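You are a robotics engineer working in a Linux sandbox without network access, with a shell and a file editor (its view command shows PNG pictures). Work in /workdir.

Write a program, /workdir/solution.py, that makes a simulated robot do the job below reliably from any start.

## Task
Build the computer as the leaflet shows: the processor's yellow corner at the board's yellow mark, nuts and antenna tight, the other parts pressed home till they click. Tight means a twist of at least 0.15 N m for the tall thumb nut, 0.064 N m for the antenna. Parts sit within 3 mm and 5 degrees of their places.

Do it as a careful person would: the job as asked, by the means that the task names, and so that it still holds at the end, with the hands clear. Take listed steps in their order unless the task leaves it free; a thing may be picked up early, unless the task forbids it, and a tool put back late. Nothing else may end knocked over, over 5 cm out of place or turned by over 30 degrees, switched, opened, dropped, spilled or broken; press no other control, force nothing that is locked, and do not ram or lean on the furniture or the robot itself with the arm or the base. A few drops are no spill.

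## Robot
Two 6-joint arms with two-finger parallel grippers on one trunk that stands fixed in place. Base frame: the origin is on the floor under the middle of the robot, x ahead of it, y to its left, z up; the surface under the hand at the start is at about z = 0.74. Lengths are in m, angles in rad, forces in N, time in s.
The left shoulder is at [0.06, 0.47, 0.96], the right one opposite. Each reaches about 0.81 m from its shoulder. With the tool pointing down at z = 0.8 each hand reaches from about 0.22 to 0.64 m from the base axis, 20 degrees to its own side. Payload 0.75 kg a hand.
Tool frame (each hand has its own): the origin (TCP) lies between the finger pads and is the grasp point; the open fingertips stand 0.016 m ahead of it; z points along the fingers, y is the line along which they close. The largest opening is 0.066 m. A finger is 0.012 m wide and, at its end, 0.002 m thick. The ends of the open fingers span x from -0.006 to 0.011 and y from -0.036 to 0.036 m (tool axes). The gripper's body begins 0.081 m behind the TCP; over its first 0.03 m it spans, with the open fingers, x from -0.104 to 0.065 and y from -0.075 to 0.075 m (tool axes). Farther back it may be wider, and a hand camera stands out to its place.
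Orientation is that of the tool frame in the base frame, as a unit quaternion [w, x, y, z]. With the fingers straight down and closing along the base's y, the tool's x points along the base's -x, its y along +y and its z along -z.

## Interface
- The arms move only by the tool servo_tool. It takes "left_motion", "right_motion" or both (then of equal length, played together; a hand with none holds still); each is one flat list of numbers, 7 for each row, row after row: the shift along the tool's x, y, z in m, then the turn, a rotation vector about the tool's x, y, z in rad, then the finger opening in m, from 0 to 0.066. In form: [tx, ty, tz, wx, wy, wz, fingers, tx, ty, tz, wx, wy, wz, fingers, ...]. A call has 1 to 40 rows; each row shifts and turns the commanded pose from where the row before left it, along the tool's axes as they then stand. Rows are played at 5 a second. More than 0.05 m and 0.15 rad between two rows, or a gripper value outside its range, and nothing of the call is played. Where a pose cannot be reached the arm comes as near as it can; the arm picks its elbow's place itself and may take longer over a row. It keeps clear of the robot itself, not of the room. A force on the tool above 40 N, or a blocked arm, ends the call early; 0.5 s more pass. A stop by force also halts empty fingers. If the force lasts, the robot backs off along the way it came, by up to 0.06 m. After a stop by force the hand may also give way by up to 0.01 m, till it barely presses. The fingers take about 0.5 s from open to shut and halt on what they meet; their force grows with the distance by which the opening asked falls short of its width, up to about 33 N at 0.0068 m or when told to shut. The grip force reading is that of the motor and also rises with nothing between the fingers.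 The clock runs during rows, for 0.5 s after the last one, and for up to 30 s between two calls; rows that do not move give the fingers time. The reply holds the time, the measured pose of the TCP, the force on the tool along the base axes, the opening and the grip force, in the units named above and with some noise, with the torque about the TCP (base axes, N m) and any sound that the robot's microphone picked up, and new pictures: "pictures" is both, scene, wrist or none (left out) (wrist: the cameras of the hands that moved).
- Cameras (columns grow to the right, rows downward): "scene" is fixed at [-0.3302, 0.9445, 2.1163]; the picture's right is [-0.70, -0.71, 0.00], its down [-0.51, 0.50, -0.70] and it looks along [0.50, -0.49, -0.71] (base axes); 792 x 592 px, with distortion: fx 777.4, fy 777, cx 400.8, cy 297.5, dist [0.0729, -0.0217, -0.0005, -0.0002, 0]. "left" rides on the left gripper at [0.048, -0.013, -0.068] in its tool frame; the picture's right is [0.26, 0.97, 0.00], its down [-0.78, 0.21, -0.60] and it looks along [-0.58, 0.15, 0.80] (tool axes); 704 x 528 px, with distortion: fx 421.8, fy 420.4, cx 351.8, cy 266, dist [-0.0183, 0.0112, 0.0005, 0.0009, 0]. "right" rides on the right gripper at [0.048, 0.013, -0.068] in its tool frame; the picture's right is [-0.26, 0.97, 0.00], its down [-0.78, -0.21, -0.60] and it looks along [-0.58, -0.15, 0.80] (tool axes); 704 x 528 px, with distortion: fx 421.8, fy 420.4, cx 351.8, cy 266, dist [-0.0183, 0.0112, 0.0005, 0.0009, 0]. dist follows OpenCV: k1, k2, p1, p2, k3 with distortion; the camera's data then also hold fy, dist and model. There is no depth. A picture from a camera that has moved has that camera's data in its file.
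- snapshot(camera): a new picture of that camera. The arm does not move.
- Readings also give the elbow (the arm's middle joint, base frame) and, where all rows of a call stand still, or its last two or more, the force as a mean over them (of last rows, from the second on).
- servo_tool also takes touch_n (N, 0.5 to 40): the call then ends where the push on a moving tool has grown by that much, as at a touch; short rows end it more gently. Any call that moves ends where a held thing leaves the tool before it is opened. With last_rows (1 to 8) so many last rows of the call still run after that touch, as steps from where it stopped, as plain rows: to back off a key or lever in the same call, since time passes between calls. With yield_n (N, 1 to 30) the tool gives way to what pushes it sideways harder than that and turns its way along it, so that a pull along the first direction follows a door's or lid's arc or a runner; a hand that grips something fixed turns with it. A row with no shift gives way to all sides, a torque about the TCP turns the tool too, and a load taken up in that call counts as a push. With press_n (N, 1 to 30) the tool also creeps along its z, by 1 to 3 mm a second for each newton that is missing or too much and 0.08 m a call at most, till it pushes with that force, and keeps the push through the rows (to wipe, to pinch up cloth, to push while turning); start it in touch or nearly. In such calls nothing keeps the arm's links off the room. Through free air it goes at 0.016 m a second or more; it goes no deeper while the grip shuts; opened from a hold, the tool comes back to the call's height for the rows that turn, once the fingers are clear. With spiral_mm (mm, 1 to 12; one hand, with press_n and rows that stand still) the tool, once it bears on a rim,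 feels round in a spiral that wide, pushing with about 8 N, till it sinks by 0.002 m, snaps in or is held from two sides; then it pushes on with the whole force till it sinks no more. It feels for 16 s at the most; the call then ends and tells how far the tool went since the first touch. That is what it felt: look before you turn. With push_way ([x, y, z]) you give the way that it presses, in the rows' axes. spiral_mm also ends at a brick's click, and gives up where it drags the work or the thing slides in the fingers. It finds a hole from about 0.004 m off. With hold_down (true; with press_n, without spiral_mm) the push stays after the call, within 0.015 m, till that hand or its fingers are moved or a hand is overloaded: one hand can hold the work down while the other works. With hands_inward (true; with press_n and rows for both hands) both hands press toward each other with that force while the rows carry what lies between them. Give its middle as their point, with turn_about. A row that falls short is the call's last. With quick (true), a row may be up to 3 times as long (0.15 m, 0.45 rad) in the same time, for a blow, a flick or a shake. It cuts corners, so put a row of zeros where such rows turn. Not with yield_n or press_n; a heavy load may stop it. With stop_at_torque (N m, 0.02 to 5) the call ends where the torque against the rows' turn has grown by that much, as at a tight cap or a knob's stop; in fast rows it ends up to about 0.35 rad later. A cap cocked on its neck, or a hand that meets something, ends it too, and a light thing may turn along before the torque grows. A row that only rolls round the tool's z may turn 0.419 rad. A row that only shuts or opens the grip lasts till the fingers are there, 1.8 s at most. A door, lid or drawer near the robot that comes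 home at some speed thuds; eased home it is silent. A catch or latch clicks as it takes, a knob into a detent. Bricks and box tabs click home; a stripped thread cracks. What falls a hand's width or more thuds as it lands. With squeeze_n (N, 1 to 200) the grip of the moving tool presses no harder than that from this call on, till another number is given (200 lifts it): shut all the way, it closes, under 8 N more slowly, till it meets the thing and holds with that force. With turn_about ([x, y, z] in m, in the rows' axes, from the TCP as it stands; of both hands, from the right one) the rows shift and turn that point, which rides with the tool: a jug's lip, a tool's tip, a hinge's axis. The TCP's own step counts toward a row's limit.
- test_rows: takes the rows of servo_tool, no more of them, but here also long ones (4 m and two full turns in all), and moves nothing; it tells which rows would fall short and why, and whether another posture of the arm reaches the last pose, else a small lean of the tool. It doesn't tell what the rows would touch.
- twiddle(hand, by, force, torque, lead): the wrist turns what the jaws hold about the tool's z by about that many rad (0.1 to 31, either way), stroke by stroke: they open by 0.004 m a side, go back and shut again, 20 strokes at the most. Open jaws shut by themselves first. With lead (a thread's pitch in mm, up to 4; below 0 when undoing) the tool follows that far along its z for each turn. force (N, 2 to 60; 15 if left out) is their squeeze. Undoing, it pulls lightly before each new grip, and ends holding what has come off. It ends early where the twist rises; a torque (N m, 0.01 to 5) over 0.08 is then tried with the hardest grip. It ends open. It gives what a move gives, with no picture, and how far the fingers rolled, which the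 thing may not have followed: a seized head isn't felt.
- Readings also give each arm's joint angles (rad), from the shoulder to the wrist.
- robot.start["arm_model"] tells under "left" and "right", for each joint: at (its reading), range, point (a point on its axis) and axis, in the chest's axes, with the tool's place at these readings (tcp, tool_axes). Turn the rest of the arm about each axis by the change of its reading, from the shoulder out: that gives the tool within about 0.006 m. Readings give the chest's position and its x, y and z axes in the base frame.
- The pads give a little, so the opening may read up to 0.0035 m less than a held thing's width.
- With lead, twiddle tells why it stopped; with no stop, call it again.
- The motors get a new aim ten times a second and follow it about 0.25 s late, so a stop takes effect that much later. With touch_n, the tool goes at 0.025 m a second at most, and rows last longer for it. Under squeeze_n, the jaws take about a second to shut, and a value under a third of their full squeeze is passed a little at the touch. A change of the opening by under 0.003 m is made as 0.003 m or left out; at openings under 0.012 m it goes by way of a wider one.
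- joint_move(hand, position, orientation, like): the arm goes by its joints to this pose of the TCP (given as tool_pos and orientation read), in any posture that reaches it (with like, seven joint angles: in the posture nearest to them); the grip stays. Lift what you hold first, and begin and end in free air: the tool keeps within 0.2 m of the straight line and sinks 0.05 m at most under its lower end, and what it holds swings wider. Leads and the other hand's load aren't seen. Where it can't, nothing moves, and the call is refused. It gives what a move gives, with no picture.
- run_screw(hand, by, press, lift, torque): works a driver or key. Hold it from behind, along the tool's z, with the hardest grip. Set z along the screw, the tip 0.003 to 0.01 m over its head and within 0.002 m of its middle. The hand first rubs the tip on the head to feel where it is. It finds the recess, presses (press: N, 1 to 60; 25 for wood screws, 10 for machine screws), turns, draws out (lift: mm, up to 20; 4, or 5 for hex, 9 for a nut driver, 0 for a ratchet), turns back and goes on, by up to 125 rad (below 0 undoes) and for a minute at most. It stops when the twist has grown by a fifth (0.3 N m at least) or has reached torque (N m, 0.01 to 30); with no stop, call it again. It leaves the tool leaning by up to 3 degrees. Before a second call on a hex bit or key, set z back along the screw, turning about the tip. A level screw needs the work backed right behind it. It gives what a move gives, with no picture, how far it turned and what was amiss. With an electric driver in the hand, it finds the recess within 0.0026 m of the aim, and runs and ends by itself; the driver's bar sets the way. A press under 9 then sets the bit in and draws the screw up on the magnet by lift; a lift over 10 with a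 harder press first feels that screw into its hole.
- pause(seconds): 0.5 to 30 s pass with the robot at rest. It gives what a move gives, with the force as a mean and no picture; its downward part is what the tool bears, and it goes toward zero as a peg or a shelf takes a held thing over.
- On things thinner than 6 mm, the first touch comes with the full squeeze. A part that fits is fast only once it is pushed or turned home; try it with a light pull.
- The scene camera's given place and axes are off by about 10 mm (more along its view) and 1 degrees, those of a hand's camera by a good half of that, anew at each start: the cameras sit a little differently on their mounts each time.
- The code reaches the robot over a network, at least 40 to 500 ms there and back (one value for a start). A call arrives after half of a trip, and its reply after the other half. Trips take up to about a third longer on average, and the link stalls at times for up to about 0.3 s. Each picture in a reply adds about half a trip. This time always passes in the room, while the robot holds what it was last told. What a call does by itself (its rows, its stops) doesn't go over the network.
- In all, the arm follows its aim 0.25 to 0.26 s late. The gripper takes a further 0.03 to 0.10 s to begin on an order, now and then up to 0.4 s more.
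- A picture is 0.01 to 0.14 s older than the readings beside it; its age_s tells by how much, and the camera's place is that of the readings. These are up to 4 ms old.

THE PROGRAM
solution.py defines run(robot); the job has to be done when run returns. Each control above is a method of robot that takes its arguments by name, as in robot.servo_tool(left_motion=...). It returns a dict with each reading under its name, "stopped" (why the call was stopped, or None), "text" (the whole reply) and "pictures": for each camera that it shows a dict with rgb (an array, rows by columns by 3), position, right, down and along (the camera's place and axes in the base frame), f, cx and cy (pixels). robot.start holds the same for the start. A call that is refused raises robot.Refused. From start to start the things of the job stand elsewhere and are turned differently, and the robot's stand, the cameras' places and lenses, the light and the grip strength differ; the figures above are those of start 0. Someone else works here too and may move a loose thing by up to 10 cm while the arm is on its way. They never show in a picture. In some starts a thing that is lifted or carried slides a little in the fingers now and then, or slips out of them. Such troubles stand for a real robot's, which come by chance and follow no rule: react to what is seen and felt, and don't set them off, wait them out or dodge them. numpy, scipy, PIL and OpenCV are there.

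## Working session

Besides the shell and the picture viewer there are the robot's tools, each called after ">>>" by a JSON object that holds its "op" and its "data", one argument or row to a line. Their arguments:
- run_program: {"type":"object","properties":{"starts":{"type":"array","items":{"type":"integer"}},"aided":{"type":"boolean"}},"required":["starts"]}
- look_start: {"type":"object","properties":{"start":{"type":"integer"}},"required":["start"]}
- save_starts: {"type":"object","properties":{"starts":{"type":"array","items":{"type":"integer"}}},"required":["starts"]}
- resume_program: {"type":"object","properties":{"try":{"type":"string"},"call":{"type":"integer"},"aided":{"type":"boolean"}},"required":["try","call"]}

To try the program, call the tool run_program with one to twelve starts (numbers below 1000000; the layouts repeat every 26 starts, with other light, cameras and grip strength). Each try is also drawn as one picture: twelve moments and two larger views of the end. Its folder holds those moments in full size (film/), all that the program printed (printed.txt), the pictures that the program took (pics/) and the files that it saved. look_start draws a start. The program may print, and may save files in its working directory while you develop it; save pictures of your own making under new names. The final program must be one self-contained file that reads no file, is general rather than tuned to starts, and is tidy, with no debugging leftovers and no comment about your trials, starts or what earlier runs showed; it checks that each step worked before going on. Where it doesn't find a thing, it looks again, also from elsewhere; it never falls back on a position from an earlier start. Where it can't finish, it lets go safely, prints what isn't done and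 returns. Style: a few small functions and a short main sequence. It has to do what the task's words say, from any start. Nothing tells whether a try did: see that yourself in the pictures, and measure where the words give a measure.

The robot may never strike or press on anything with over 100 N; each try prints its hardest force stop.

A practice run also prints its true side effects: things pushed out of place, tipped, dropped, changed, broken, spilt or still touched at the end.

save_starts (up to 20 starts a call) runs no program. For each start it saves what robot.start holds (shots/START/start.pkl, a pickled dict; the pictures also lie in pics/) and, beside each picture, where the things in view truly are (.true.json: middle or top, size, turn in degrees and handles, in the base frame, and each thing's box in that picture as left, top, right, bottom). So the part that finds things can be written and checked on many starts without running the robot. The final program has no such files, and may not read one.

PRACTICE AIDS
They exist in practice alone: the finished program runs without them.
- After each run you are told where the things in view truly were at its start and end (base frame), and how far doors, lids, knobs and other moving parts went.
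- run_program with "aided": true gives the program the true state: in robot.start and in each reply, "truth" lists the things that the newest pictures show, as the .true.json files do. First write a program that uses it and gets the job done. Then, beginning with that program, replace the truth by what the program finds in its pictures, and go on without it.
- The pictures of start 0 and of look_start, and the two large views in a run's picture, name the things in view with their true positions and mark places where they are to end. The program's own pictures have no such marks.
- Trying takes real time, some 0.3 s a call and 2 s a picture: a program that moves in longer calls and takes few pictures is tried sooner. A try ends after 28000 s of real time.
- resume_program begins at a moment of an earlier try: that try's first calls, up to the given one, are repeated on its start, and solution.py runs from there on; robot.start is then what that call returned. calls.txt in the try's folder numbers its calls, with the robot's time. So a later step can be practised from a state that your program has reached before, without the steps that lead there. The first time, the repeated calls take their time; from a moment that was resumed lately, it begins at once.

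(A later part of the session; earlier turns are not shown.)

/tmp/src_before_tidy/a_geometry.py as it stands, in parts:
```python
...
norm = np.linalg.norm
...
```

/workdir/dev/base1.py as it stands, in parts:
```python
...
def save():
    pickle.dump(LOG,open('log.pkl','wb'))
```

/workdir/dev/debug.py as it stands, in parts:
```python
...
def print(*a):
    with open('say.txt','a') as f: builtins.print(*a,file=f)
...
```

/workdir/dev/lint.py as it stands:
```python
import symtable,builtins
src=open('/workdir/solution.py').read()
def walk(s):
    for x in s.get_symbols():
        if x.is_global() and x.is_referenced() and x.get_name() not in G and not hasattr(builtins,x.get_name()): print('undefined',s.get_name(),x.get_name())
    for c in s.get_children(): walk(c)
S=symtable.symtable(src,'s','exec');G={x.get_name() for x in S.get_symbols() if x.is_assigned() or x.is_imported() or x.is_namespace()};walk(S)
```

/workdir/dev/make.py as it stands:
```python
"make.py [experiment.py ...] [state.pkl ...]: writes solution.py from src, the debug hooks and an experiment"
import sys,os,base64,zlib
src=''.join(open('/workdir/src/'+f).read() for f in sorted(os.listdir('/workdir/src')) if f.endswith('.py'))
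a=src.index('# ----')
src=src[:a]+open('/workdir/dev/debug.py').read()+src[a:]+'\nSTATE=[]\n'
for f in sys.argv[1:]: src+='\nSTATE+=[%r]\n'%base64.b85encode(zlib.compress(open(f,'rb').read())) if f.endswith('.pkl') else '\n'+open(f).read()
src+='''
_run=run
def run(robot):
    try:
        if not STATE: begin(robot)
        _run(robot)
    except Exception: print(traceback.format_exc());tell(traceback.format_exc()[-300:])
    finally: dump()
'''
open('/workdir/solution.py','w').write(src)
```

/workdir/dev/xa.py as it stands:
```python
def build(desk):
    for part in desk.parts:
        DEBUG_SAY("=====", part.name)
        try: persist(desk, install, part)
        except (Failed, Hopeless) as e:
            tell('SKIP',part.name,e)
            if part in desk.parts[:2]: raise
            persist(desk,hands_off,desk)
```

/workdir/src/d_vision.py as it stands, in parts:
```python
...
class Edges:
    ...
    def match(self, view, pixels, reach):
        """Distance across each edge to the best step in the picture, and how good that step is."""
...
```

>>> {"op": "run_program", "data": {
  "starts": [1000,1001,1002,1003,1004,1005,1006,1007,1008,1009,1010,1011]
}}

```text
start 1000: the program ran to its end; ended at 1300 s after 705 calls; force stops 0; side effects: none; picture: runs/067_start1000/film.png
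truly, at the start (base frame, m): processor middle [0.588, 0.275, 0.759], turned -104.0 degrees; cooler middle [0.762, 0.348, 0.754], turned -55.0 degrees; tall thumb nut middle [0.643, 0.406, 0.76], turned -60.0 degrees; tall thumb nut middle [0.557, 0.491, 0.76], turned -92.0 degrees; cooler fan middle [0.687, 0.505, 0.748], turned -119.0 degrees; red memory stick middle [0.425, 0.344, 0.763], turned -67.0 degrees; white memory stick middle [0.41, 0.379, 0.763], turned -67.0 degrees; white memory stick middle [0.44, 0.309, 0.763], turned -67.0 degrees; red memory stick middle [0.455, 0.274, 0.763], turned -67.0 degrees; graphics card middle [0.68, -0.238, 0.782], turned -104.0 degrees; sound card middle [0.631, -0.226, 0.773], turned -104.0 degrees; teal drive middle [0.508, -0.173, 0.794], turned -79.0 degrees; teal drive middle [0.516, -0.221, 0.794], turned -79.0 degrees; purple heat sink middle [0.509, -0.292, 0.748], turned -75.0 degrees; yellow flash stick middle [0.397, -0.186, 0.77], turned -111.0 degrees; antenna middle [0.376, -0.242, 0.801], turned -111.0 degrees
truly, at the end (base frame, m): cooler middle [0.434, 0.098, 0.783], turned -90.0 degrees; tall thumb nut middle [0.389, 0.097, 0.793], turned -176.0 degrees; tall thumb nut middle [0.481, 0.098, 0.793], turned -141.0 degrees; cooler fan middle [0.434, 0.098, 0.805], turned 180.0 degrees; red memory stick middle [0.434, 0.179, 0.77], turned -156.0 degrees; white memory stick middle [0.433, 0.155, 0.778], turned -89.0 degrees; white memory stick middle [0.434, 0.04, 0.778], turned 91.0 degrees; red memory stick middle [0.434, 0.017, 0.779], turned 91.0 degrees; graphics card middle [0.68, -0.238, 0.782], turned -104.0 degrees; sound card middle [0.631, -0.226, 0.773], turned -104.0 degrees; teal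 drive middle [0.508, -0.173, 0.794], turned -79.0 degrees; teal drive middle [0.516, -0.221, 0.794], turned -79.0 degrees; purple heat sink middle [0.509, -0.292, 0.748], turned -75.0 degrees; yellow flash stick middle [0.397, -0.186, 0.77], turned -111.0 degrees; antenna middle [0.376, -0.242, 0.801], turned -111.0 degrees; memory holder middle [0.424, 0.33, 0.75], turned -66.0 degrees
Trying again: I have lost the thumb nut
Trying again: I have lost the red memory stick
Trying again: I cannot reach the red memory stick
Trying again: I cannot reach the red memory stick
Trying again: I cannot reach the red memory stick
Trying again: I cannot reach the red memory stick
Trying again: I cannot reach the red memory stick
Stopped: I cannot reach the red memory stick
Not done: red memory stick, drive, drive, flash stick, heat sink, antenna, graphics card, sound card

start 1001: the program ran to its end; ended at 1766 s after 962 calls; force stops 0; side effects: none; picture: runs/067_start1001/film.png
truly, at the start (base frame, m): processor middle [0.685, 0.243, 0.759], turned -111.0 degrees; cooler middle [0.732, 0.33, 0.754], turned -101.0 degrees; tall thumb nut middle [0.631, 0.393, 0.76], turned -60.0 degrees; tall thumb nut middle [0.61, 0.302, 0.76], turned -124.0 degrees; cooler fan middle [0.776, 0.436, 0.748], turned -95.0 degrees; red memory stick middle [0.498, 0.303, 0.763], turned -86.0 degrees; white memory stick middle [0.495, 0.341, 0.763], turned -86.0 degrees; white memory stick middle [0.501, 0.265, 0.763], turned -86.0 degrees; red memory stick middle [0.504, 0.227, 0.763], turned -86.0 degrees; graphics card middle [0.707, -0.326, 0.782], turned -95.0 degrees; sound card middle [0.658, -0.321, 0.773], turned -95.0 degrees; teal drive middle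 [0.543, -0.23, 0.794], turned -81.0 degrees; teal drive middle [0.55, -0.278, 0.794], turned -81.0 degrees; purple heat sink middle [0.491, -0.362, 0.748], turned -70.0 degrees; yellow flash stick middle [0.385, -0.131, 0.77], turned -121.0 degrees; antenna middle [0.355, -0.182, 0.801], turned -121.0 degrees
truly, at the end (base frame, m): cooler middle [0.424, 0.071, 0.783], turned -90.0 degrees; tall thumb nut middle [0.378, 0.07, 0.793], turned -139.0 degrees; tall thumb nut middle [0.47, 0.071, 0.793], turned 176.0 degrees; cooler fan middle [0.424, 0.071, 0.805], turned -89.0 degrees; red memory stick middle [0.422, 0.151, 0.778], turned -90.0 degrees; white memory stick middle [0.422, 0.128, 0.778], turned -89.0 degrees; white memory stick middle [0.423, 0.012, 0.778], turned -89.0 degrees; red memory stick middle [0.423, -0.011, 0.779], turned -89.0 degrees; graphics card middle [0.322, 0.09, 0.798], turned -89.0 degrees; sound card middle [0.274, 0.104, 0.789], turned -89.0 degrees; teal drive middle [0.445, -0.065, 0.801], turned -89.0 degrees; teal drive middle [0.446, -0.096, 0.801], turned -90.0 degrees; purple heat sink middle [0.303, -0.027, 0.768], turned -89.0 degrees; yellow flash stick middle [0.346, -0.085, 0.777], turned -90.0 degrees; antenna middle [0.286, -0.086, 0.808], turned -131.0 degrees; memory holder middle [0.496, 0.286, 0.75], turned -85.0 degrees
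The computer is built.

start 1002: the program ran to its end; ended at 2360 s after 1062 calls; force stops 0; side effects: none; picture: runs/067_start1002/film.png
truly, at the start (base frame, m): processor middle [0.625, 0.292, 0.759], turned -88.0 degrees; cooler middle [0.733, 0.331, 0.754], turned -89.0 degrees; tall thumb nut middle [0.582, 0.396, 0.76], turned -104.0 degrees; tall thumb nut middle [0.446, 0.402, 0.76], turned -102.0 degrees; cooler fan middle [0.652, 0.438, 0.748], turned -73.0 degrees; red memory stick middle [0.466, 0.295, 0.763], turned -102.0 degrees; white memory stick middle [0.474, 0.332, 0.763], turned -102.0 degrees; white memory stick middle [0.458, 0.258, 0.763], turned -102.0 degrees; red memory stick middle [0.45, 0.221, 0.763], turned -102.0 degrees; graphics card middle [0.684, -0.291, 0.782], turned -71.0 degrees; sound card middle [0.637, -0.307, 0.773], turned -71.0 degrees; teal drive middle [0.519, -0.229, 0.794], turned -107.0 degrees; teal drive middle [0.505, -0.275, 0.794], turned -107.0 degrees; purple heat sink middle [0.493, -0.388, 0.748], turned -111.0 degrees; yellow flash stick middle [0.343, -0.097, 0.77], turned -105.0 degrees; antenna middle [0.328, -0.155, 0.801], turned -105.0 degrees
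truly, at the end (base frame, m): cooler middle [0.421, 0.076, 0.783], turned -95.0 degrees; tall thumb nut middle [0.467, 0.071, 0.793], turned -116.0 degrees; tall thumb nut middle [0.376, 0.079, 0.793], turned 171.0 degrees; cooler fan middle [0.421, 0.076, 0.805], turned -94.0 degrees; red memory stick middle [0.427, 0.156, 0.778], turned -95.0 degrees; white memory stick middle [0.425, 0.133, 0.778], turned -95.0 degrees; white memory stick middle [0.414, 0.017, 0.778], turned 85.0 degrees; red memory stick middle [0.412, -0.005, 0.778], turned 85.0 degrees; graphics card middle [0.321, 0.104, 0.798], turned -95.0 degrees; sound card middle [0.275, 0.123, 0.788], turned -95.0 degrees; teal drive middle [0.427, -0.093, 0.801], turned -95.0 degrees; teal drive middle [0.429, -0.062, 0.801], turned -95.0 degrees; purple heat sink middle [0.291, -0.01, 0.768], turned -95.0 degrees; yellow flash stick middle [0.328, -0.072, 0.777], turned -96.0 degrees; antenna middle [0.268, -0.067, 0.808], turned -165.0 degrees; memory holder middle [0.458, 0.279, 0.75], turned -102.0 degrees
Trying again: I have lost the thumb nut
Trying again: I have lost the thumb nut
The computer is built.

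start 1003: the program ran to its end; ended at 1871 s after 1012 calls; force stops 0; side effects: none; picture: runs/067_start1003/film.png
truly, at the start (base frame, m): processor middle [0.649, 0.233, 0.759], turned -113.0 degrees; cooler middle [0.674, 0.324, 0.754], turned -98.0 degrees; tall thumb nut middle [0.508, 0.45, 0.76], turned -105.0 degrees; tall thumb nut middle [0.51, 0.407, 0.76], turned -53.0 degrees; cooler fan middle [0.743, 0.438, 0.748], turned -58.0 degrees; red memory stick middle [0.515, 0.284, 0.763], turned -87.0 degrees; white memory stick middle [0.513, 0.322, 0.763], turned -87.0 degrees; white memory stick middle [0.517, 0.246, 0.763], turned -87.0 degrees; red memory stick middle [0.52, 0.208, 0.763], turned -87.0 degrees; graphics card middle [0.734, -0.275, 0.782], turned -86.0 degrees; sound card middle [0.684, -0.278, 0.773], turned -86.0 degrees; teal drive middle [0.58, -0.222, 0.794], turned -79.0 degrees; teal drive middle [0.59, -0.269, 0.794], turned -79.0 degrees; purple heat sink middle [0.45, -0.284, 0.748], turned -101.0 degrees; yellow flash stick middle [0.351, -0.181, 0.77], turned -74.0 degrees; antenna middle [0.367, -0.239, 0.801], turned -74.0 degrees
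truly, at the end (base frame, m): cooler middle [0.39, 0.045, 0.783], turned -89.0 degrees; tall thumb nut middle [0.437, 0.045, 0.793], turned -35.0 degrees; tall thumb nut middle [0.345, 0.044, 0.793], turned -123.0 degrees; cooler fan middle [0.39, 0.045, 0.805], turned -88.0 degrees; red memory stick middle [0.387, 0.125, 0.778], turned -89.0 degrees; white memory stick middle [0.388, 0.102, 0.778], turned -89.0 degrees; white memory stick middle [0.39, -0.014, 0.778], turned -89.0 degrees; red memory stick middle [0.39, -0.037, 0.778], turned -88.0 degrees; graphics card middle [0.288, 0.062, 0.798], turned -88.0 degrees; sound card middle [0.24, 0.077, 0.788], turned -88.0 degrees; teal drive middle [0.413, -0.091, 0.801], turned -89.0 degrees; teal drive middle [0.414, -0.122, 0.801], turned -89.0 degrees; purple heat sink middle [0.271, -0.054, 0.768], turned -88.0 degrees; yellow flash stick middle [0.314, -0.112, 0.777], turned -89.0 degrees; antenna middle [0.254, -0.113, 0.808], turned -128.0 degrees; antenna holder middle [0.356, -0.21, 0.751], turned -76.0 degrees
The computer is built.

start 1004: the program ran to its end; ended at 1910 s after 1039 calls; force stops 0; side effects: none; picture: runs/067_start1004/film.png
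truly, at the start (base frame, m): processor middle [0.714, 0.256, 0.759], turned -68.0 degrees; cooler middle [0.696, 0.418, 0.754], turned -106.0 degrees; tall thumb nut middle [0.445, 0.539, 0.76], turned -90.0 degrees; tall thumb nut middle [0.379, 0.415, 0.76], turned -106.0 degrees; cooler fan middle [0.691, 0.538, 0.748], turned -54.0 degrees; red memory stick middle [0.49, 0.392, 0.763], turned -87.0 degrees; white memory stick middle [0.488, 0.43, 0.763], turned -87.0 degrees; white memory stick middle [0.492, 0.354, 0.763], turned -87.0 degrees; red memory stick middle [0.494, 0.316, 0.763], turned -87.0 degrees; graphics card middle [0.665, -0.224, 0.782], turned -92.0 degrees; sound card middle [0.615, -0.222, 0.773], turned -92.0 degrees; teal drive middle [0.5, -0.106, 0.794], turned -94.0 degrees; teal drive middle [0.497, -0.154, 0.794], turned -94.0 degrees; purple heat sink middle [0.429, -0.245, 0.748], turned -121.0 degrees; yellow flash stick middle [0.349, -0.09, 0.77], turned -127.0 degrees; antenna middle [0.313, -0.138, 0.801], turned -127.0 degrees
truly, at the end (base frame, m): cooler middle [0.433, 0.143, 0.783], turned -89.0 degrees; tall thumb nut middle [0.387, 0.142, 0.793], turned 21.0 degrees; tall thumb nut middle [0.479, 0.143, 0.793], turned -28.0 degrees; cooler fan middle [0.433, 0.143, 0.805], turned -180.0 degrees; red memory stick middle [0.43, 0.223, 0.778], turned -89.0 degrees; white memory stick middle [0.43, 0.2, 0.778], turned -89.0 degrees; white memory stick middle [0.431, 0.084, 0.778], turned -89.0 degrees; red memory stick middle [0.431, 0.061, 0.778], turned -89.0 degrees; graphics card middle [0.33, 0.161, 0.798], turned -89.0 degrees; sound card middle [0.282, 0.176, 0.788], turned -89.0 degrees; teal drive middle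 [0.454, 0.006, 0.801], turned -90.0 degrees; teal drive middle [0.454, -0.025, 0.801], turned -89.0 degrees; purple heat sink middle [0.311, 0.045, 0.768], turned 90.0 degrees; yellow flash stick middle [0.354, -0.013, 0.777], turned -90.0 degrees; antenna middle [0.294, -0.014, 0.808], turned -133.0 degrees; memory holder middle [0.487, 0.375, 0.75], turned -87.0 degrees
Trying again: I have lost the thumb nut
Trying again: the fingers do not get round the graphics card
Trying again: the fingers do not get round the graphics card
The computer is built.

start 1005: the program ran to its end; ended at 2033 s after 968 calls; force stops 0; side effects: none; picture: runs/067_start1005/film.png
truly, at the start (base frame, m): processor middle [0.567, 0.31, 0.759], turned -113.0 degrees; cooler middle [0.77, 0.352, 0.754], turned -76.0 degrees; tall thumb nut middle [0.495, 0.499, 0.76], turned -104.0 degrees; tall thumb nut middle [0.601, 0.446, 0.76], turned -93.0 degrees; cooler fan middle [0.659, 0.387, 0.748], turned -83.0 degrees; red memory stick middle [0.368, 0.349, 0.763], turned -64.0 degrees; white memory stick middle [0.352, 0.383, 0.763], turned -64.0 degrees; white memory stick middle [0.385, 0.315, 0.763], turned -64.0 degrees; red memory stick middle [0.401, 0.28, 0.763], turned -64.0 degrees; graphics card middle [0.661, -0.257, 0.782], turned -89.0 degrees; sound card middle [0.611, -0.259, 0.773], turned -89.0 degrees; teal drive middle [0.524, -0.132, 0.794], turned -90.0 degrees; teal drive middle [0.524, -0.18, 0.794], turned -90.0 degrees; purple heat sink middle [0.378, -0.305, 0.748], turned -125.0 degrees; yellow flash stick middle [0.299, -0.091, 0.77], turned -67.0 degrees; antenna middle [0.322, -0.146, 0.801], turned -67.0 degrees
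truly, at the end (base frame, m): cooler middle [0.44, 0.098, 0.783], turned -89.0 degrees; tall thumb nut middle [0.486, 0.097, 0.793], turned 106.0 degrees; tall thumb nut middle [0.394, 0.097, 0.793], turned -172.0 degrees; cooler fan middle [0.44, 0.1, 0.805], turned 179.0 degrees; red memory stick middle [0.438, 0.178, 0.778], turned -89.0 degrees; white memory stick middle [0.438, 0.155, 0.778], turned 91.0 degrees; white memory stick middle [0.439, 0.039, 0.778], turned 91.0 degrees; red memory stick middle [0.439, 0.016, 0.778], turned 91.0 degrees; graphics card middle [0.338, 0.116, 0.798], turned -89.0 degrees; sound card middle [0.29, 0.131, 0.788], turned -89.0 degrees; teal drive middle [0.461, -0.039, 0.801], turned -90.0 degrees; teal drive middle [0.462, -0.07, 0.801], turned -89.0 degrees; purple heat sink middle [0.319, 0.0, 0.768], turned 91.0 degrees; yellow flash stick middle [0.362, -0.059, 0.777], turned -90.0 degrees; antenna middle [0.302, -0.059, 0.808], turned -30.0 degrees; memory holder middle [0.371, 0.335, 0.75], turned -63.0 degrees
The computer is built.

start 1006: the program ran to its end; ended at 1865 s after 1005 calls; force stops 0; side effects: none; picture: runs/067_start1006/film.png
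truly, at the start (base frame, m): processor middle [0.662, 0.287, 0.759], turned -95.0 degrees; cooler middle [0.718, 0.366, 0.754], turned -89.0 degrees; tall thumb nut middle [0.64, 0.497, 0.76], turned -106.0 degrees; tall thumb nut middle [0.625, 0.448, 0.76], turned -69.0 degrees; cooler fan middle [0.743, 0.471, 0.748], turned -93.0 degrees; red memory stick middle [0.501, 0.343, 0.763], turned -101.0 degrees; white memory stick middle [0.508, 0.38, 0.763], turned -101.0 degrees; white memory stick middle [0.493, 0.306, 0.763], turned -101.0 degrees; red memory stick middle [0.486, 0.268, 0.763], turned -101.0 degrees; graphics card middle [0.698, -0.23, 0.782], turned -97.0 degrees; sound card middle [0.649, -0.223, 0.773], turned -97.0 degrees; teal drive middle [0.545, -0.155, 0.794], turned -86.0 degrees; teal drive middle [0.548, -0.202, 0.794], turned -86.0 degrees; purple heat sink middle [0.442, -0.197, 0.748], turned -69.0 degrees; yellow flash stick middle [0.368, -0.112, 0.77], turned -109.0 degrees; antenna middle [0.348, -0.169, 0.801], turned -109.0 degrees
truly, at the end (base frame, m): cooler middle [0.444, 0.095, 0.783], turned -90.0 degrees; tall thumb nut middle [0.491, 0.095, 0.793], turned -150.0 degrees; tall thumb nut middle [0.399, 0.094, 0.793], turned -141.0 degrees; cooler fan middle [0.444, 0.095, 0.805], turned -89.0 degrees; red memory stick middle [0.442, 0.176, 0.778], turned -89.0 degrees; white memory stick middle [0.442, 0.153, 0.778], turned -89.0 degrees; white memory stick middle [0.443, 0.037, 0.778], turned 91.0 degrees; red memory stick middle [0.443, 0.014, 0.778], turned 91.0 degrees; graphics card middle [0.342, 0.114, 0.798], turned -89.0 degrees; sound card middle [0.294, 0.129, 0.789], turned -89.0 degrees; teal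 drive middle [0.466, -0.041, 0.801], turned -90.0 degrees; teal drive middle [0.466, -0.072, 0.801], turned -90.0 degrees; purple heat sink middle [0.324, -0.002, 0.768], turned -89.0 degrees; yellow flash stick middle [0.366, -0.061, 0.777], turned -89.0 degrees; antenna middle [0.306, -0.062, 0.808], turned -83.0 degrees; memory holder middle [0.491, 0.327, 0.75], turned -100.0 degrees
The computer is built.

start 1007: the program ran to its end; ended at 2023 s after 1031 calls; force stops 0; side effects: none; picture: runs/067_start1007/film.png
truly, at the start (base frame, m): processor middle [0.607, 0.332, 0.759], turned -111.0 degrees; cooler middle [0.661, 0.44, 0.754], turned -94.0 degrees; tall thumb nut middle [0.447, 0.55, 0.76], turned -80.0 degrees; tall thumb nut middle [0.499, 0.495, 0.76], turned -82.0 degrees; cooler fan middle [0.641, 0.554, 0.748], turned -74.0 degrees; red memory stick middle [0.45, 0.37, 0.763], turned -89.0 degrees; white memory stick middle [0.449, 0.408, 0.763], turned -89.0 degrees; white memory stick middle [0.451, 0.332, 0.763], turned -89.0 degrees; red memory stick middle [0.452, 0.294, 0.763], turned -89.0 degrees; graphics card middle [0.653, -0.232, 0.782], turned -86.0 degrees; sound card middle [0.604, -0.236, 0.773], turned -86.0 degrees; teal drive middle [0.503, -0.093, 0.794], turned -86.0 degrees; teal drive middle [0.507, -0.141, 0.794], turned -86.0 degrees; purple heat sink middle [0.516, -0.226, 0.748], turned -111.0 degrees; yellow flash stick middle [0.351, -0.112, 0.77], turned -105.0 degrees; antenna middle [0.336, -0.17, 0.801], turned -105.0 degrees
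truly, at the end (base frame, m): cooler middle [0.431, 0.144, 0.783], turned -90.0 degrees; tall thumb nut middle [0.385, 0.143, 0.793], turned -123.0 degrees; tall thumb nut middle [0.477, 0.144, 0.793], turned -125.0 degrees; cooler fan middle [0.431, 0.144, 0.805], turned -88.0 degrees; red memory stick middle [0.428, 0.224, 0.778], turned -89.0 degrees; white memory stick middle [0.429, 0.201, 0.778], turned -90.0 degrees; white memory stick middle [0.43, 0.085, 0.778], turned 91.0 degrees; red memory stick middle [0.43, 0.062, 0.778], turned 91.0 degrees; graphics card middle [0.329, 0.162, 0.798], turned -89.0 degrees; sound card middle [0.28, 0.177, 0.788], turned -89.0 degrees; teal drive middle [0.453, 0.008, 0.801], turned -90.0 degrees; teal drive middle [0.453, -0.023, 0.801], turned -89.0 degrees; purple heat sink middle [0.31, 0.046, 0.768], turned -89.0 degrees; yellow flash stick middle [0.353, -0.012, 0.777], turned -90.0 degrees; antenna middle [0.293, -0.013, 0.808], turned -97.0 degrees; memory holder middle [0.445, 0.353, 0.75], turned -88.0 degrees
Trying again: I have lost the processor
The computer is built.

start 1008: the program ran to its end; ended at 1958 s after 1051 calls; force stops 0; side effects: none; picture: runs/067_start1008/film.png
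truly, at the start (base frame, m): processor middle [0.631, 0.266, 0.759], turned -94.0 degrees; cooler middle [0.771, 0.284, 0.754], turned -107.0 degrees; tall thumb nut middle [0.632, 0.364, 0.76], turned -114.0 degrees; tall thumb nut middle [0.629, 0.417, 0.76], turned -55.0 degrees; cooler fan middle [0.751, 0.48, 0.748], turned -114.0 degrees; red memory stick middle [0.434, 0.326, 0.763], turned -85.0 degrees; white memory stick middle [0.431, 0.364, 0.763], turned -85.0 degrees; white memory stick middle [0.437, 0.288, 0.763], turned -85.0 degrees; red memory stick middle [0.44, 0.251, 0.763], turned -85.0 degrees; graphics card middle [0.653, -0.215, 0.782], turned -88.0 degrees; sound card middle [0.603, -0.216, 0.773], turned -88.0 degrees; teal drive middle [0.493, -0.167, 0.794], turned -83.0 degrees; teal drive middle [0.499, -0.215, 0.794], turned -83.0 degrees; purple heat sink middle [0.519, -0.328, 0.748], turned -85.0 degrees; yellow flash stick middle [0.353, -0.078, 0.77], turned -120.0 degrees; antenna middle [0.323, -0.129, 0.801], turned -120.0 degrees
truly, at the end (base frame, m): cooler middle [0.441, 0.099, 0.783], turned -92.0 degrees; tall thumb nut middle [0.487, 0.097, 0.793], turned -165.0 degrees; tall thumb nut middle [0.395, 0.1, 0.793], turned -128.0 degrees; cooler fan middle [0.441, 0.099, 0.805], turned 177.0 degrees; red memory stick middle [0.442, 0.179, 0.778], turned -92.0 degrees; white memory stick middle [0.441, 0.156, 0.778], turned -92.0 degrees; white memory stick middle [0.437, 0.041, 0.778], turned 88.0 degrees; red memory stick middle [0.436, 0.018, 0.778], turned 88.0 degrees; graphics card middle [0.34, 0.122, 0.798], turned -92.0 degrees; sound card middle [0.292, 0.14, 0.788], turned -92.0 degrees; teal drive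 middle [0.454, -0.069, 0.801], turned -92.0 degrees; teal drive middle [0.456, -0.038, 0.801], turned -92.0 degrees; purple heat sink middle [0.315, 0.007, 0.768], turned -92.0 degrees; yellow flash stick middle [0.355, -0.053, 0.777], turned -93.0 degrees; antenna middle [0.295, -0.051, 0.808], turned -134.0 degrees; memory holder middle [0.432, 0.308, 0.75], turned -86.0 degrees
The computer is built.

start 1009: the program ran to its end; ended at 1804 s after 1003 calls; force stops 0; side effects: none; picture: runs/067_start1009/film.png
truly, at the start (base frame, m): processor middle [0.665, 0.265, 0.759], turned -84.0 degrees; cooler middle [0.674, 0.372, 0.754], turned -83.0 degrees; tall thumb nut middle [0.559, 0.486, 0.76], turned -98.0 degrees; tall thumb nut middle [0.505, 0.489, 0.76], turned -115.0 degrees; cooler fan middle [0.639, 0.462, 0.748], turned -53.0 degrees; red memory stick middle [0.487, 0.34, 0.763], turned -99.0 degrees; white memory stick middle [0.493, 0.378, 0.763], turned -99.0 degrees; white memory stick middle [0.482, 0.303, 0.763], turned -99.0 degrees; red memory stick middle [0.476, 0.265, 0.763], turned -99.0 degrees; graphics card middle [0.676, -0.203, 0.782], turned -87.0 degrees; sound card middle [0.626, -0.206, 0.773], turned -87.0 degrees; teal drive middle [0.519, -0.163, 0.794], turned -86.0 degrees; teal drive middle [0.522, -0.21, 0.794], turned -86.0 degrees; purple heat sink middle [0.497, -0.307, 0.748], turned -62.0 degrees; yellow flash stick middle [0.373, -0.218, 0.77], turned -73.0 degrees; antenna middle [0.391, -0.275, 0.801], turned -73.0 degrees
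truly, at the end (base frame, m): cooler middle [0.44, 0.094, 0.783], turned -89.0 degrees; tall thumb nut middle [0.487, 0.094, 0.793], turned -144.0 degrees; tall thumb nut middle [0.395, 0.093, 0.793], turned 174.0 degrees; cooler fan middle [0.44, 0.094, 0.805], turned -89.0 degrees; red memory stick middle [0.438, 0.174, 0.778], turned -89.0 degrees; white memory stick middle [0.438, 0.151, 0.778], turned -89.0 degrees; white memory stick middle [0.439, 0.035, 0.778], turned 91.0 degrees; red memory stick middle [0.439, 0.012, 0.778], turned 91.0 degrees; graphics card middle [0.338, 0.112, 0.798], turned -89.0 degrees; sound card middle [0.29, 0.127, 0.788], turned -89.0 degrees; teal drive middle [0.462, -0.074, 0.801], turned -90.0 degrees; teal drive middle [0.462, -0.043, 0.801], turned -89.0 degrees; purple heat sink middle [0.32, -0.004, 0.768], turned -89.0 degrees; yellow flash stick middle [0.362, -0.062, 0.777], turned -90.0 degrees; antenna middle [0.302, -0.063, 0.808], turned -66.0 degrees; antenna holder middle [0.381, -0.247, 0.751], turned -75.0 degrees
The computer is built.

start 1010: the program ran to its end; ended at 1942 s after 922 calls; force stops 0; side effects: none; picture: runs/067_start1010/film.png
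truly, at the start (base frame, m): processor middle [0.71, 0.331, 0.759], turned -108.0 degrees; cooler middle [0.663, 0.423, 0.754], turned -87.0 degrees; tall thumb nut middle [0.574, 0.395, 0.76], turned -112.0 degrees; tall thumb nut middle [0.558, 0.442, 0.76], turned -125.0 degrees; cooler fan middle [0.747, 0.512, 0.748], turned -117.0 degrees; red memory stick middle [0.419, 0.388, 0.763], turned -88.0 degrees; white memory stick middle [0.418, 0.426, 0.763], turned -88.0 degrees; white memory stick middle [0.421, 0.35, 0.763], turned -88.0 degrees; red memory stick middle [0.422, 0.312, 0.763], turned -88.0 degrees; graphics card middle [0.682, -0.178, 0.782], turned -105.0 degrees; sound card middle [0.635, -0.165, 0.773], turned -105.0 degrees; teal drive middle [0.523, -0.123, 0.794], turned -99.0 degrees; teal drive middle [0.515, -0.171, 0.794], turned -99.0 degrees; purple heat sink middle [0.457, -0.258, 0.748], turned -103.0 degrees; yellow flash stick middle [0.327, -0.058, 0.77], turned -105.0 degrees; antenna middle [0.312, -0.116, 0.801], turned -105.0 degrees
truly, at the end (base frame, m): cooler middle [0.424, 0.145, 0.783], turned -89.0 degrees; tall thumb nut middle [0.47, 0.145, 0.793], turned -152.0 degrees; tall thumb nut middle [0.378, 0.144, 0.793], turned -171.0 degrees; cooler fan middle [0.424, 0.145, 0.805], turned -180.0 degrees; red memory stick middle [0.422, 0.225, 0.779], turned -90.0 degrees; white memory stick middle [0.422, 0.202, 0.778], turned -89.0 degrees; white memory stick middle [0.422, 0.087, 0.778], turned 91.0 degrees; red memory stick middle [0.422, 0.063, 0.778], turned 91.0 degrees; graphics card middle [0.321, 0.164, 0.798], turned -89.0 degrees; sound card middle [0.274, 0.181, 0.789], turned -89.0 degrees; teal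 drive middle [0.445, -0.022, 0.801], turned -89.0 degrees; teal drive middle [0.445, 0.009, 0.801], turned -90.0 degrees; purple heat sink middle [0.302, 0.048, 0.768], turned -90.0 degrees; yellow flash stick middle [0.345, -0.011, 0.777], turned -89.0 degrees; antenna middle [0.285, -0.011, 0.808], turned -86.0 degrees; memory holder middle [0.416, 0.37, 0.75], turned -88.0 degrees
The computer is built.

start 1011: the program ran to its end; ended at 1857 s after 956 calls; force stops 0; side effects: none; picture: runs/067_start1011/film.png
truly, at the start (base frame, m): processor middle [0.645, 0.254, 0.759], turned -107.0 degrees; cooler middle [0.646, 0.342, 0.754], turned -92.0 degrees; tall thumb nut middle [0.663, 0.45, 0.76], turned -61.0 degrees; tall thumb nut middle [0.541, 0.41, 0.76], turned -104.0 degrees; cooler fan middle [0.75, 0.356, 0.748], turned -86.0 degrees; red memory stick middle [0.453, 0.308, 0.763], turned -79.0 degrees; white memory stick middle [0.445, 0.345, 0.763], turned -79.0 degrees; white memory stick middle [0.46, 0.27, 0.763], turned -79.0 degrees; red memory stick middle [0.467, 0.233, 0.763], turned -79.0 degrees; graphics card middle [0.756, -0.311, 0.782], turned -89.0 degrees; sound card middle [0.706, -0.312, 0.773], turned -89.0 degrees; teal drive middle [0.548, -0.235, 0.794], turned -88.0 degrees; teal drive middle [0.55, -0.283, 0.794], turned -88.0 degrees; purple heat sink middle [0.433, -0.245, 0.748], turned -99.0 degrees; yellow flash stick middle [0.326, -0.117, 0.77], turned -73.0 degrees; antenna middle [0.343, -0.175, 0.801], turned -73.0 degrees
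truly, at the end (base frame, m): cooler middle [0.421, 0.068, 0.783], turned -93.0 degrees; tall thumb nut middle [0.468, 0.065, 0.793], turned -127.0 degrees; tall thumb nut middle [0.376, 0.07, 0.793], turned -178.0 degrees; cooler fan middle [0.421, 0.068, 0.805], turned 176.0 degrees; red memory stick middle [0.425, 0.148, 0.778], turned -93.0 degrees; white memory stick middle [0.423, 0.126, 0.778], turned -94.0 degrees; white memory stick middle [0.416, 0.01, 0.778], turned 87.0 degrees; red memory stick middle [0.415, -0.013, 0.779], turned 87.0 degrees; graphics card middle [0.321, 0.094, 0.798], turned -93.0 degrees; sound card middle [0.274, 0.112, 0.788], turned -93.0 degrees; teal drive middle [0.433, -0.069, 0.801], turned -93.0 degrees; teal drive middle [0.431, -0.1, 0.801], turned -93.0 degrees; purple heat sink middle [0.294, -0.021, 0.768], turned -93.0 degrees; yellow flash stick middle [0.332, -0.082, 0.777], turned -94.0 degrees; antenna middle [0.272, -0.079, 0.808], turned -105.0 degrees; memory holder middle [0.452, 0.293, 0.75], turned -78.0 degrees
The computer is built.
```

```bash
cd /workdir && cp solution.py /workdir/dev/final_067.py && python3 - <<'EOF'
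from PIL import Image
for s in (1000,1005):
    im=Image.open(f'/workdir/runs/067_start{s}/film.png');print(im.size);im.thumbnail((1400,1400));im.save(f'/workdir/dev/s{s}.png')
EOF
ls runs/067_start1000 runs/067_start1000/film; grep -n "left the tool" runs/067_start100*/calls.txt | head; head -3 runs/067_start1000/calls.txt; cat runs/067_start1004/printed.txt
```

```text
(1280, 1000)
(1280, 1000)
runs/067_start1000:
calls.txt
film
film.png
pics
printed.txt
solution.py

runs/067_start1000/film:
00_0s.png
01_47s.png
02_84s.png
03_139s.png
04_199s.png
05_306s.png
06_426s.png
07_623s.png
08_741s.png
09_913s.png
10_1066s.png
11_1300s.png
1 2.4 s servo_tool
2 3.5 s servo_tool
3 4.9 s servo_tool
Trying again: I have lost the thumb nut
Trying again: the fingers do not get round the graphics card
Trying again: the fingers do not get round the graphics card
The computer is built.
```

View /workdir/dev/s1000.png

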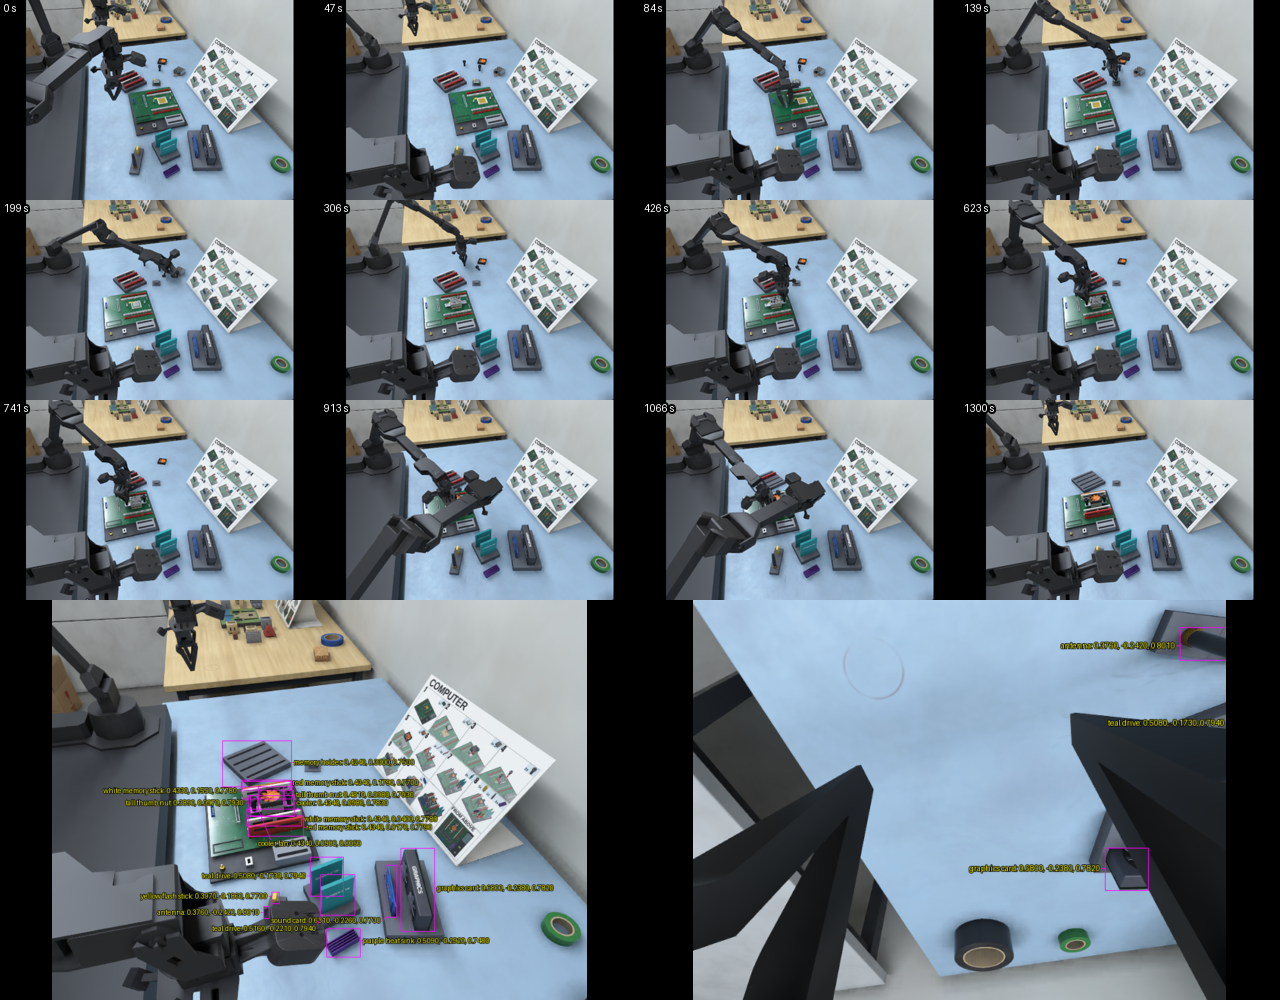

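View /workdir/dev/s1005.png

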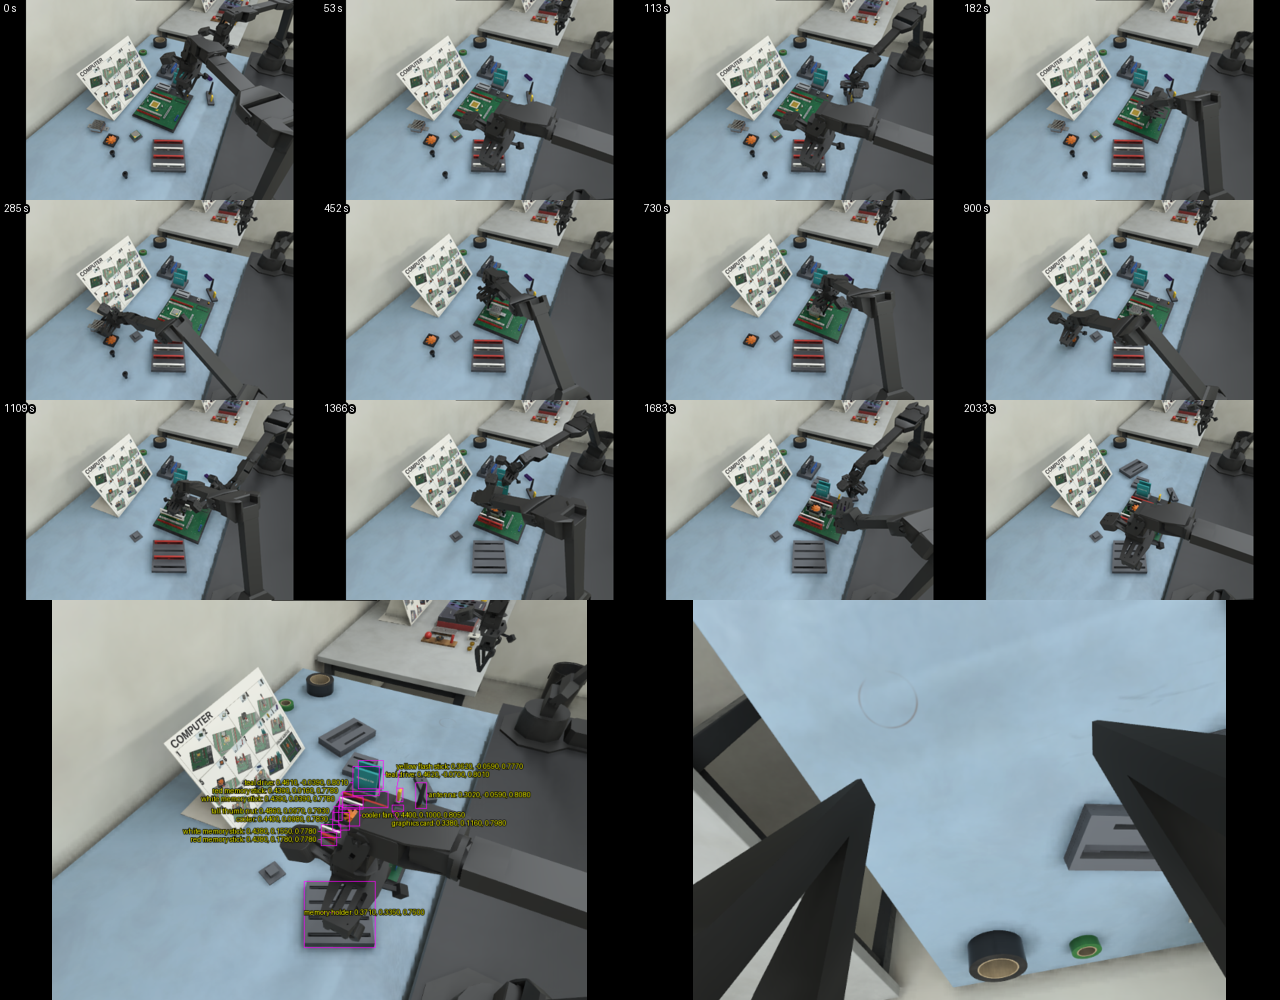

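```bash
cd /workdir && ls runs/067_start1000/pics/*.png | sed 's/.*\///' | sort -n | tail -50 | tr '\n' ' '; tail -100 runs/067_start1000/calls.txt | tr '\n' ';' | cut -c1-2500
```

```text
590_left.png 590_right.png 594_left.png 596_left.png 610_left.png 610_right.png 612_left.png 612_right.png 617_left.png 617_right.png 620_left.png 620_right.png 626_left.png 626_right.png 631_left.png 633_left.png 651_left.png 651_right.png 653_left.png 653_right.png 657_left.png 657_right.png 664_left.png 664_right.png 671_left.png 671_right.png 675_left.png 677_left.png 696_left.png 698_left.png 700_left.png 702_left.png 704_left.png 711_left.png 713_left.png 715_left.png 718_left.png 720_left.png 727_left.png 729_left.png 731_left.png 733_left.png 740_left.png 742_left.png 745_left.png 747_left.png 754_left.png 756_left.png 758_left.png 760_left.png 606 1071.4 s servo_tool;607 1073.6 s servo_tool;608 1075.8 s servo_tool;609 1079.3 s servo_tool;610 1080.9 s servo_tool;611 1082.5 s servo_tool;612 1083.2 s servo_tool;613 1087.7 s servo_tool;614 1088.9 s servo_tool;615 1096.3 s servo_tool;616 1097.1 s servo_tool;617 1098.4 s servo_tool;618 1099.2 s servo_tool;619 1100.4 s servo_tool;620 1101.6 s servo_tool;621 1103.0 s servo_tool;622 1104.1 s servo_tool;623 1105.3 s servo_tool;624 1106.7 s servo_tool;625 1107.8 s servo_tool;626 1109.6 s servo_tool;627 1110.9 s servo_tool;628 1112.3 s servo_tool;629 1115.1 s servo_tool;630 1116.4 s servo_tool;631 1118.8 s servo_tool;632 1120.2 s servo_tool;633 1121.3 s servo_tool;634 1122.1 s servo_tool;635 1125.2 s servo_tool;636 1126.0 s servo_tool;637 1131.4 s servo_tool;638 1132.2 s servo_tool;639 1139.0 s servo_tool;640 1139.8 s servo_tool;641 1145.9 s servo_tool;642 1146.7 s servo_tool;643 1153.2 s servo_tool;644 1153.9 s servo_tool;645 1155.7 s servo_tool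;646 1157.6 s servo_tool;647 1159.0 s servo_tool;648 1160.2 s servo_tool;649 1160.9 s servo_tool;650 1164.6 s servo_tool;651 1165.4 s servo_tool;652 1171.5 s servo_tool;653 1172.3 s servo_tool;654 1179.8 s servo_tool;655 1180.5 s servo_tool;656 1186.6 s servo_tool;657 1187.4 s servo_tool;658 1194.9 s servo_tool;659 1195.7 s servo_tool;660 1197.5 s servo_tool;661 1199.5 s servo_tool;662 1200.9 s servo_tool;663 1202.0 s servo_tool;664 1202.8 s servo_tool;665 1204.7 s servo_tool;666 1205.5 s servo_tool;667 1212.0 s servo_tool;668 1212.7 s servo_tool;669 1218.6 s servo_tool;670 1219.4 s servo_tool;671 1225.2 s servo_tool;672 1225.9 s servo_tool;673 1227.7 s servo_tool;674 1230.1 s servo_tool;675 1231.5 s servo_tool;676 1232.6 s servo_tool;677 1233.4 s servo_tool;678 1236.1 s servo_tool;679 1236.9 s servo_tool;680 1242.7 s servo_tool;681 1243.5 s servo_tool;682 1249.2 s servo_tool;683 1249.9 s servo_tool;684 1256.5 s servo_tool;685 1257.3 s servo_tool;686 1259.1 s servo_tool;687 1261.5 s servo_tool;688 1262.8 s servo_tool;689 1264.0 s servo_tool;690 1264.8 s servo_tool;691 1268.0 s servo_tool;692 1268.8 s servo_tool;693 1274.3 s servo_tool;694 1275.0 s servo_tool;695 1279.8 s servo_tool;696 1280.5 s servo_tool;697 1287.0 s servo_tool;698 1287.8 s servo_tool;699 1289.5 s servo_tool;700 1291.9 s servo_tool;701 1293.2 s servo_tool;702 1294.4 s servo_tool;703 1295.2 s servo_tool;704 1298.2 s servo_tool;705 1300.1 s servo_tool;
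```

```bash
cd /workdir && python3 - <<'EOF'
import cv2,numpy as np
d='/workdir/runs/067_start1000/pics/'
fs=['651_right','657_right','664_right','671_right','671_left','677_left','696_left','698_left','700_left']
ims=[cv2.putText(cv2.imread(d+f+'.png'),f,(5,515),0,1,(0,255,0),2) for f in fs]
S=np.vstack([np.hstack(ims[k:k+3]) for k in (0,3,6)]);cv2.imwrite('/workdir/dev/s.png',cv2.resize(S,None,fx=.66,fy=.66,interpolation=cv2.INTER_AREA))
EOF
```

```text
(no output)
```

View /workdir/dev/s.png

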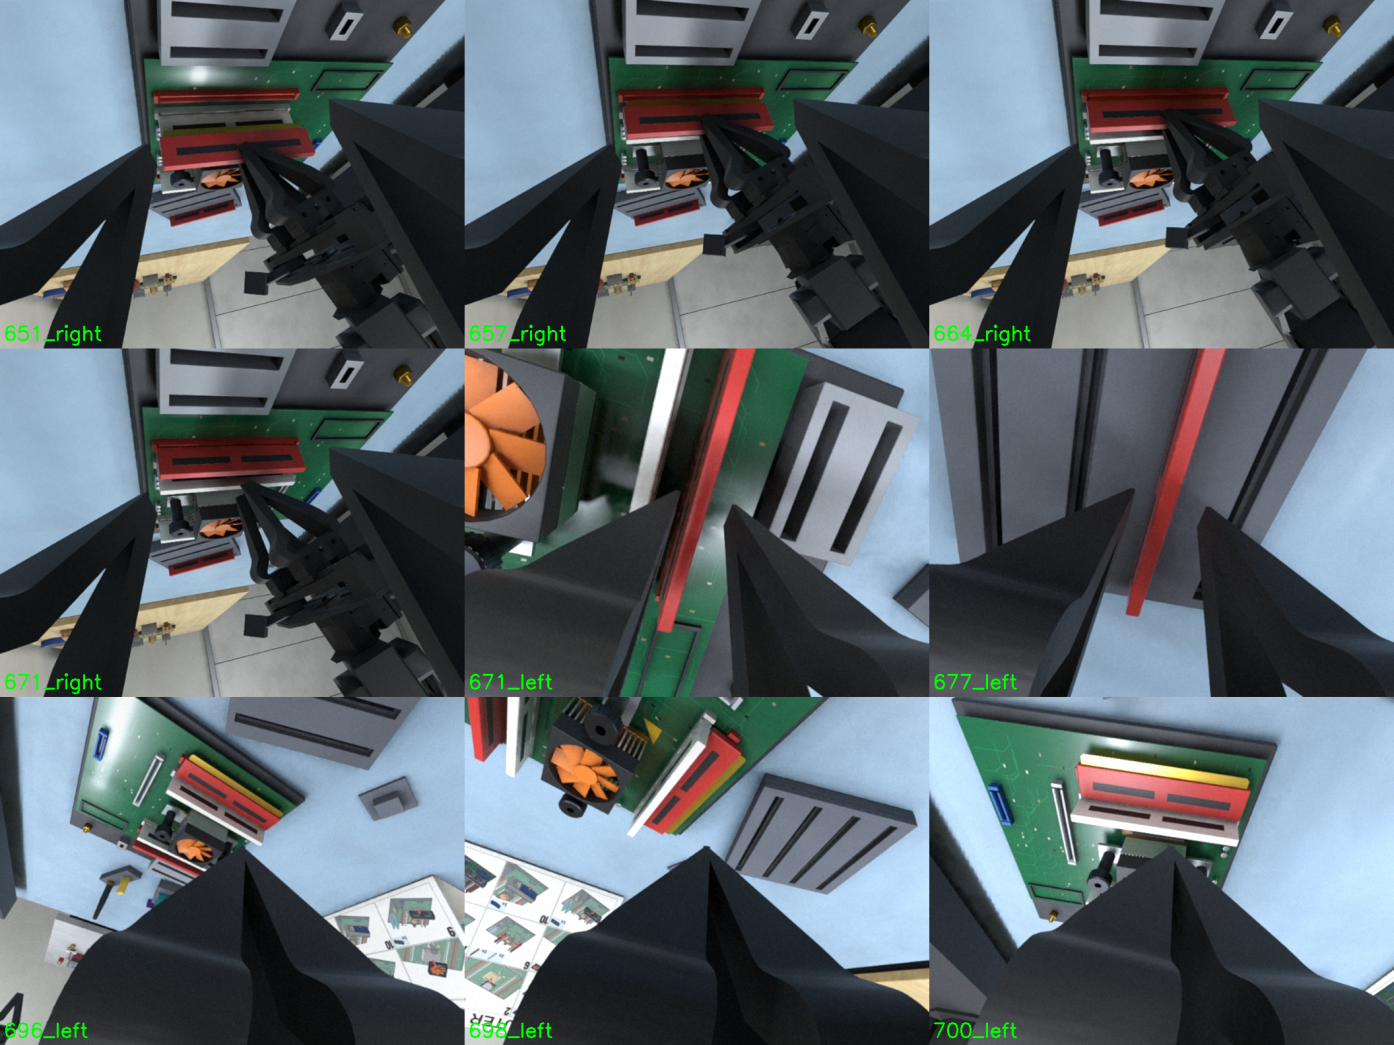

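```bash
cd /workdir && cat > dev/ends.py <<'EOF'
"estimated offsets at the check after each part"
import glob,re,sys,numpy as np,collections
A=collections.defaultdict(list)
for d in sorted(sum([glob.glob('/workdir/runs/%03d_*'%int(r)) for r in sys.argv[1:]],[])):
    last=None
    for l in open(d+'/say.txt'):
        if l.startswith('  >'): last=l
        m=re.match(r'== kept (\d+) placed (.*) t ',l)
        if m and last:
            v=re.findall(r'\[([^\]]*)\]',last);e=np.array(v[1].split(),float);A[m[2]].append((np.hypot(*e[:2]),e[2],np.linalg.norm(e[3:]),d[-12:],m[1]))
for p,a in A.items():
    x=np.array([r[:3] for r in a]);print('%-20s'%p,len(a),'aside',np.percentile(x[:,0],[50,90,100]).round(1),'z',np.percentile(x[:,1],[0,50,100]).round(1),'angle',np.percentile(x[:,2],[50,90,100]).round(1),[r[3:] for r in sorted(a,reverse=True)[:2]])
EOF
python3 dev/ends.py 57 58 59 60 66; grep -c "do not get round" runs/0{58,59,60,66}_*/say.txt | grep -v ":0"
```

```text
processor            58 aside [0.7 1.1 1.4] z [0.  0.4 0.9] angle [0.8 1.5 2. ] [('058_start265', '107'), ('057_start246', '101')]
cooler               46 aside [1.  1.4 1.8] z [-0.8  0.   0.3] angle [0.7 1.1 1.3] [('060_start315', '181'), ('058_start265', '150')]
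thumb nut            91 aside [0.3 0.6 1.1] z [4.9 5.6 7.3] angle [0.4 0.6 4.2] [('060_start288', '418'), ('060_start319', '356')]
fan                  46 aside [0.9 1.3 1.4] z [-0.8 -0.3  0.3] angle [0.6 1.1 1.4] [('066_start338', '461'), ('066_start346', '475')]
white memory stick   92 aside [0.4 0.6 0.8] z [-1.  -0.4  0.9] angle [0.8 1.2 1.9] [('066_start336', '485'), ('059_start288', '518')]
red memory stick     92 aside [0.5 0.8 1.7] z [-1.3 -0.5  0.4] angle [0.7 1.2 2.1] [('060_start320', '606'), ('059_start298', '609')]
drive                91 aside [0.3 0.5 0.9] z [-0.1  0.3  0.9] angle [0.2 0.4 0.7] [('066_start346', '1016'), ('059_start310', '719')]
flash stick          45 aside [0.2 0.6 0.9] z [-0.9  0.4  1.2] angle [0.5 1.7 2.7] [('059_start288', '762'), ('058_start266', '748')]
heat sink            46 aside [0.3 0.7 0.8] z [-0.1  0.6  1.2] angle [0.6 1.9 2.5] [('066_start343', '806'), ('058_start266', '787')]
antenna              46 aside [0.3 0.6 1. ] z [2.8 3.1 5.2] angle [0.5 1.1 2.6] [('066_start338', '878'), ('059_start311', '852')]
graphics card        44 aside [1.  1.6 3. ] z [-1.5 -0.5  0.4] angle [0.5 0.9 1.1] [('058_start223', '900'), ('060_start310', '1042')]
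sound card           41 aside [0.4 0.7 0.9] z [-1.   0.   1.4] angle [1.3 1.4 2. ] [('058_start274', '1012'), ('059_start310', '1142')]
runs/060_start316/say.txt:1
```

```bash
cd /workdir && python3 dev/make.py dev/xa.py && python3 dev/lint.py; echo ok
```

```text
ok
```

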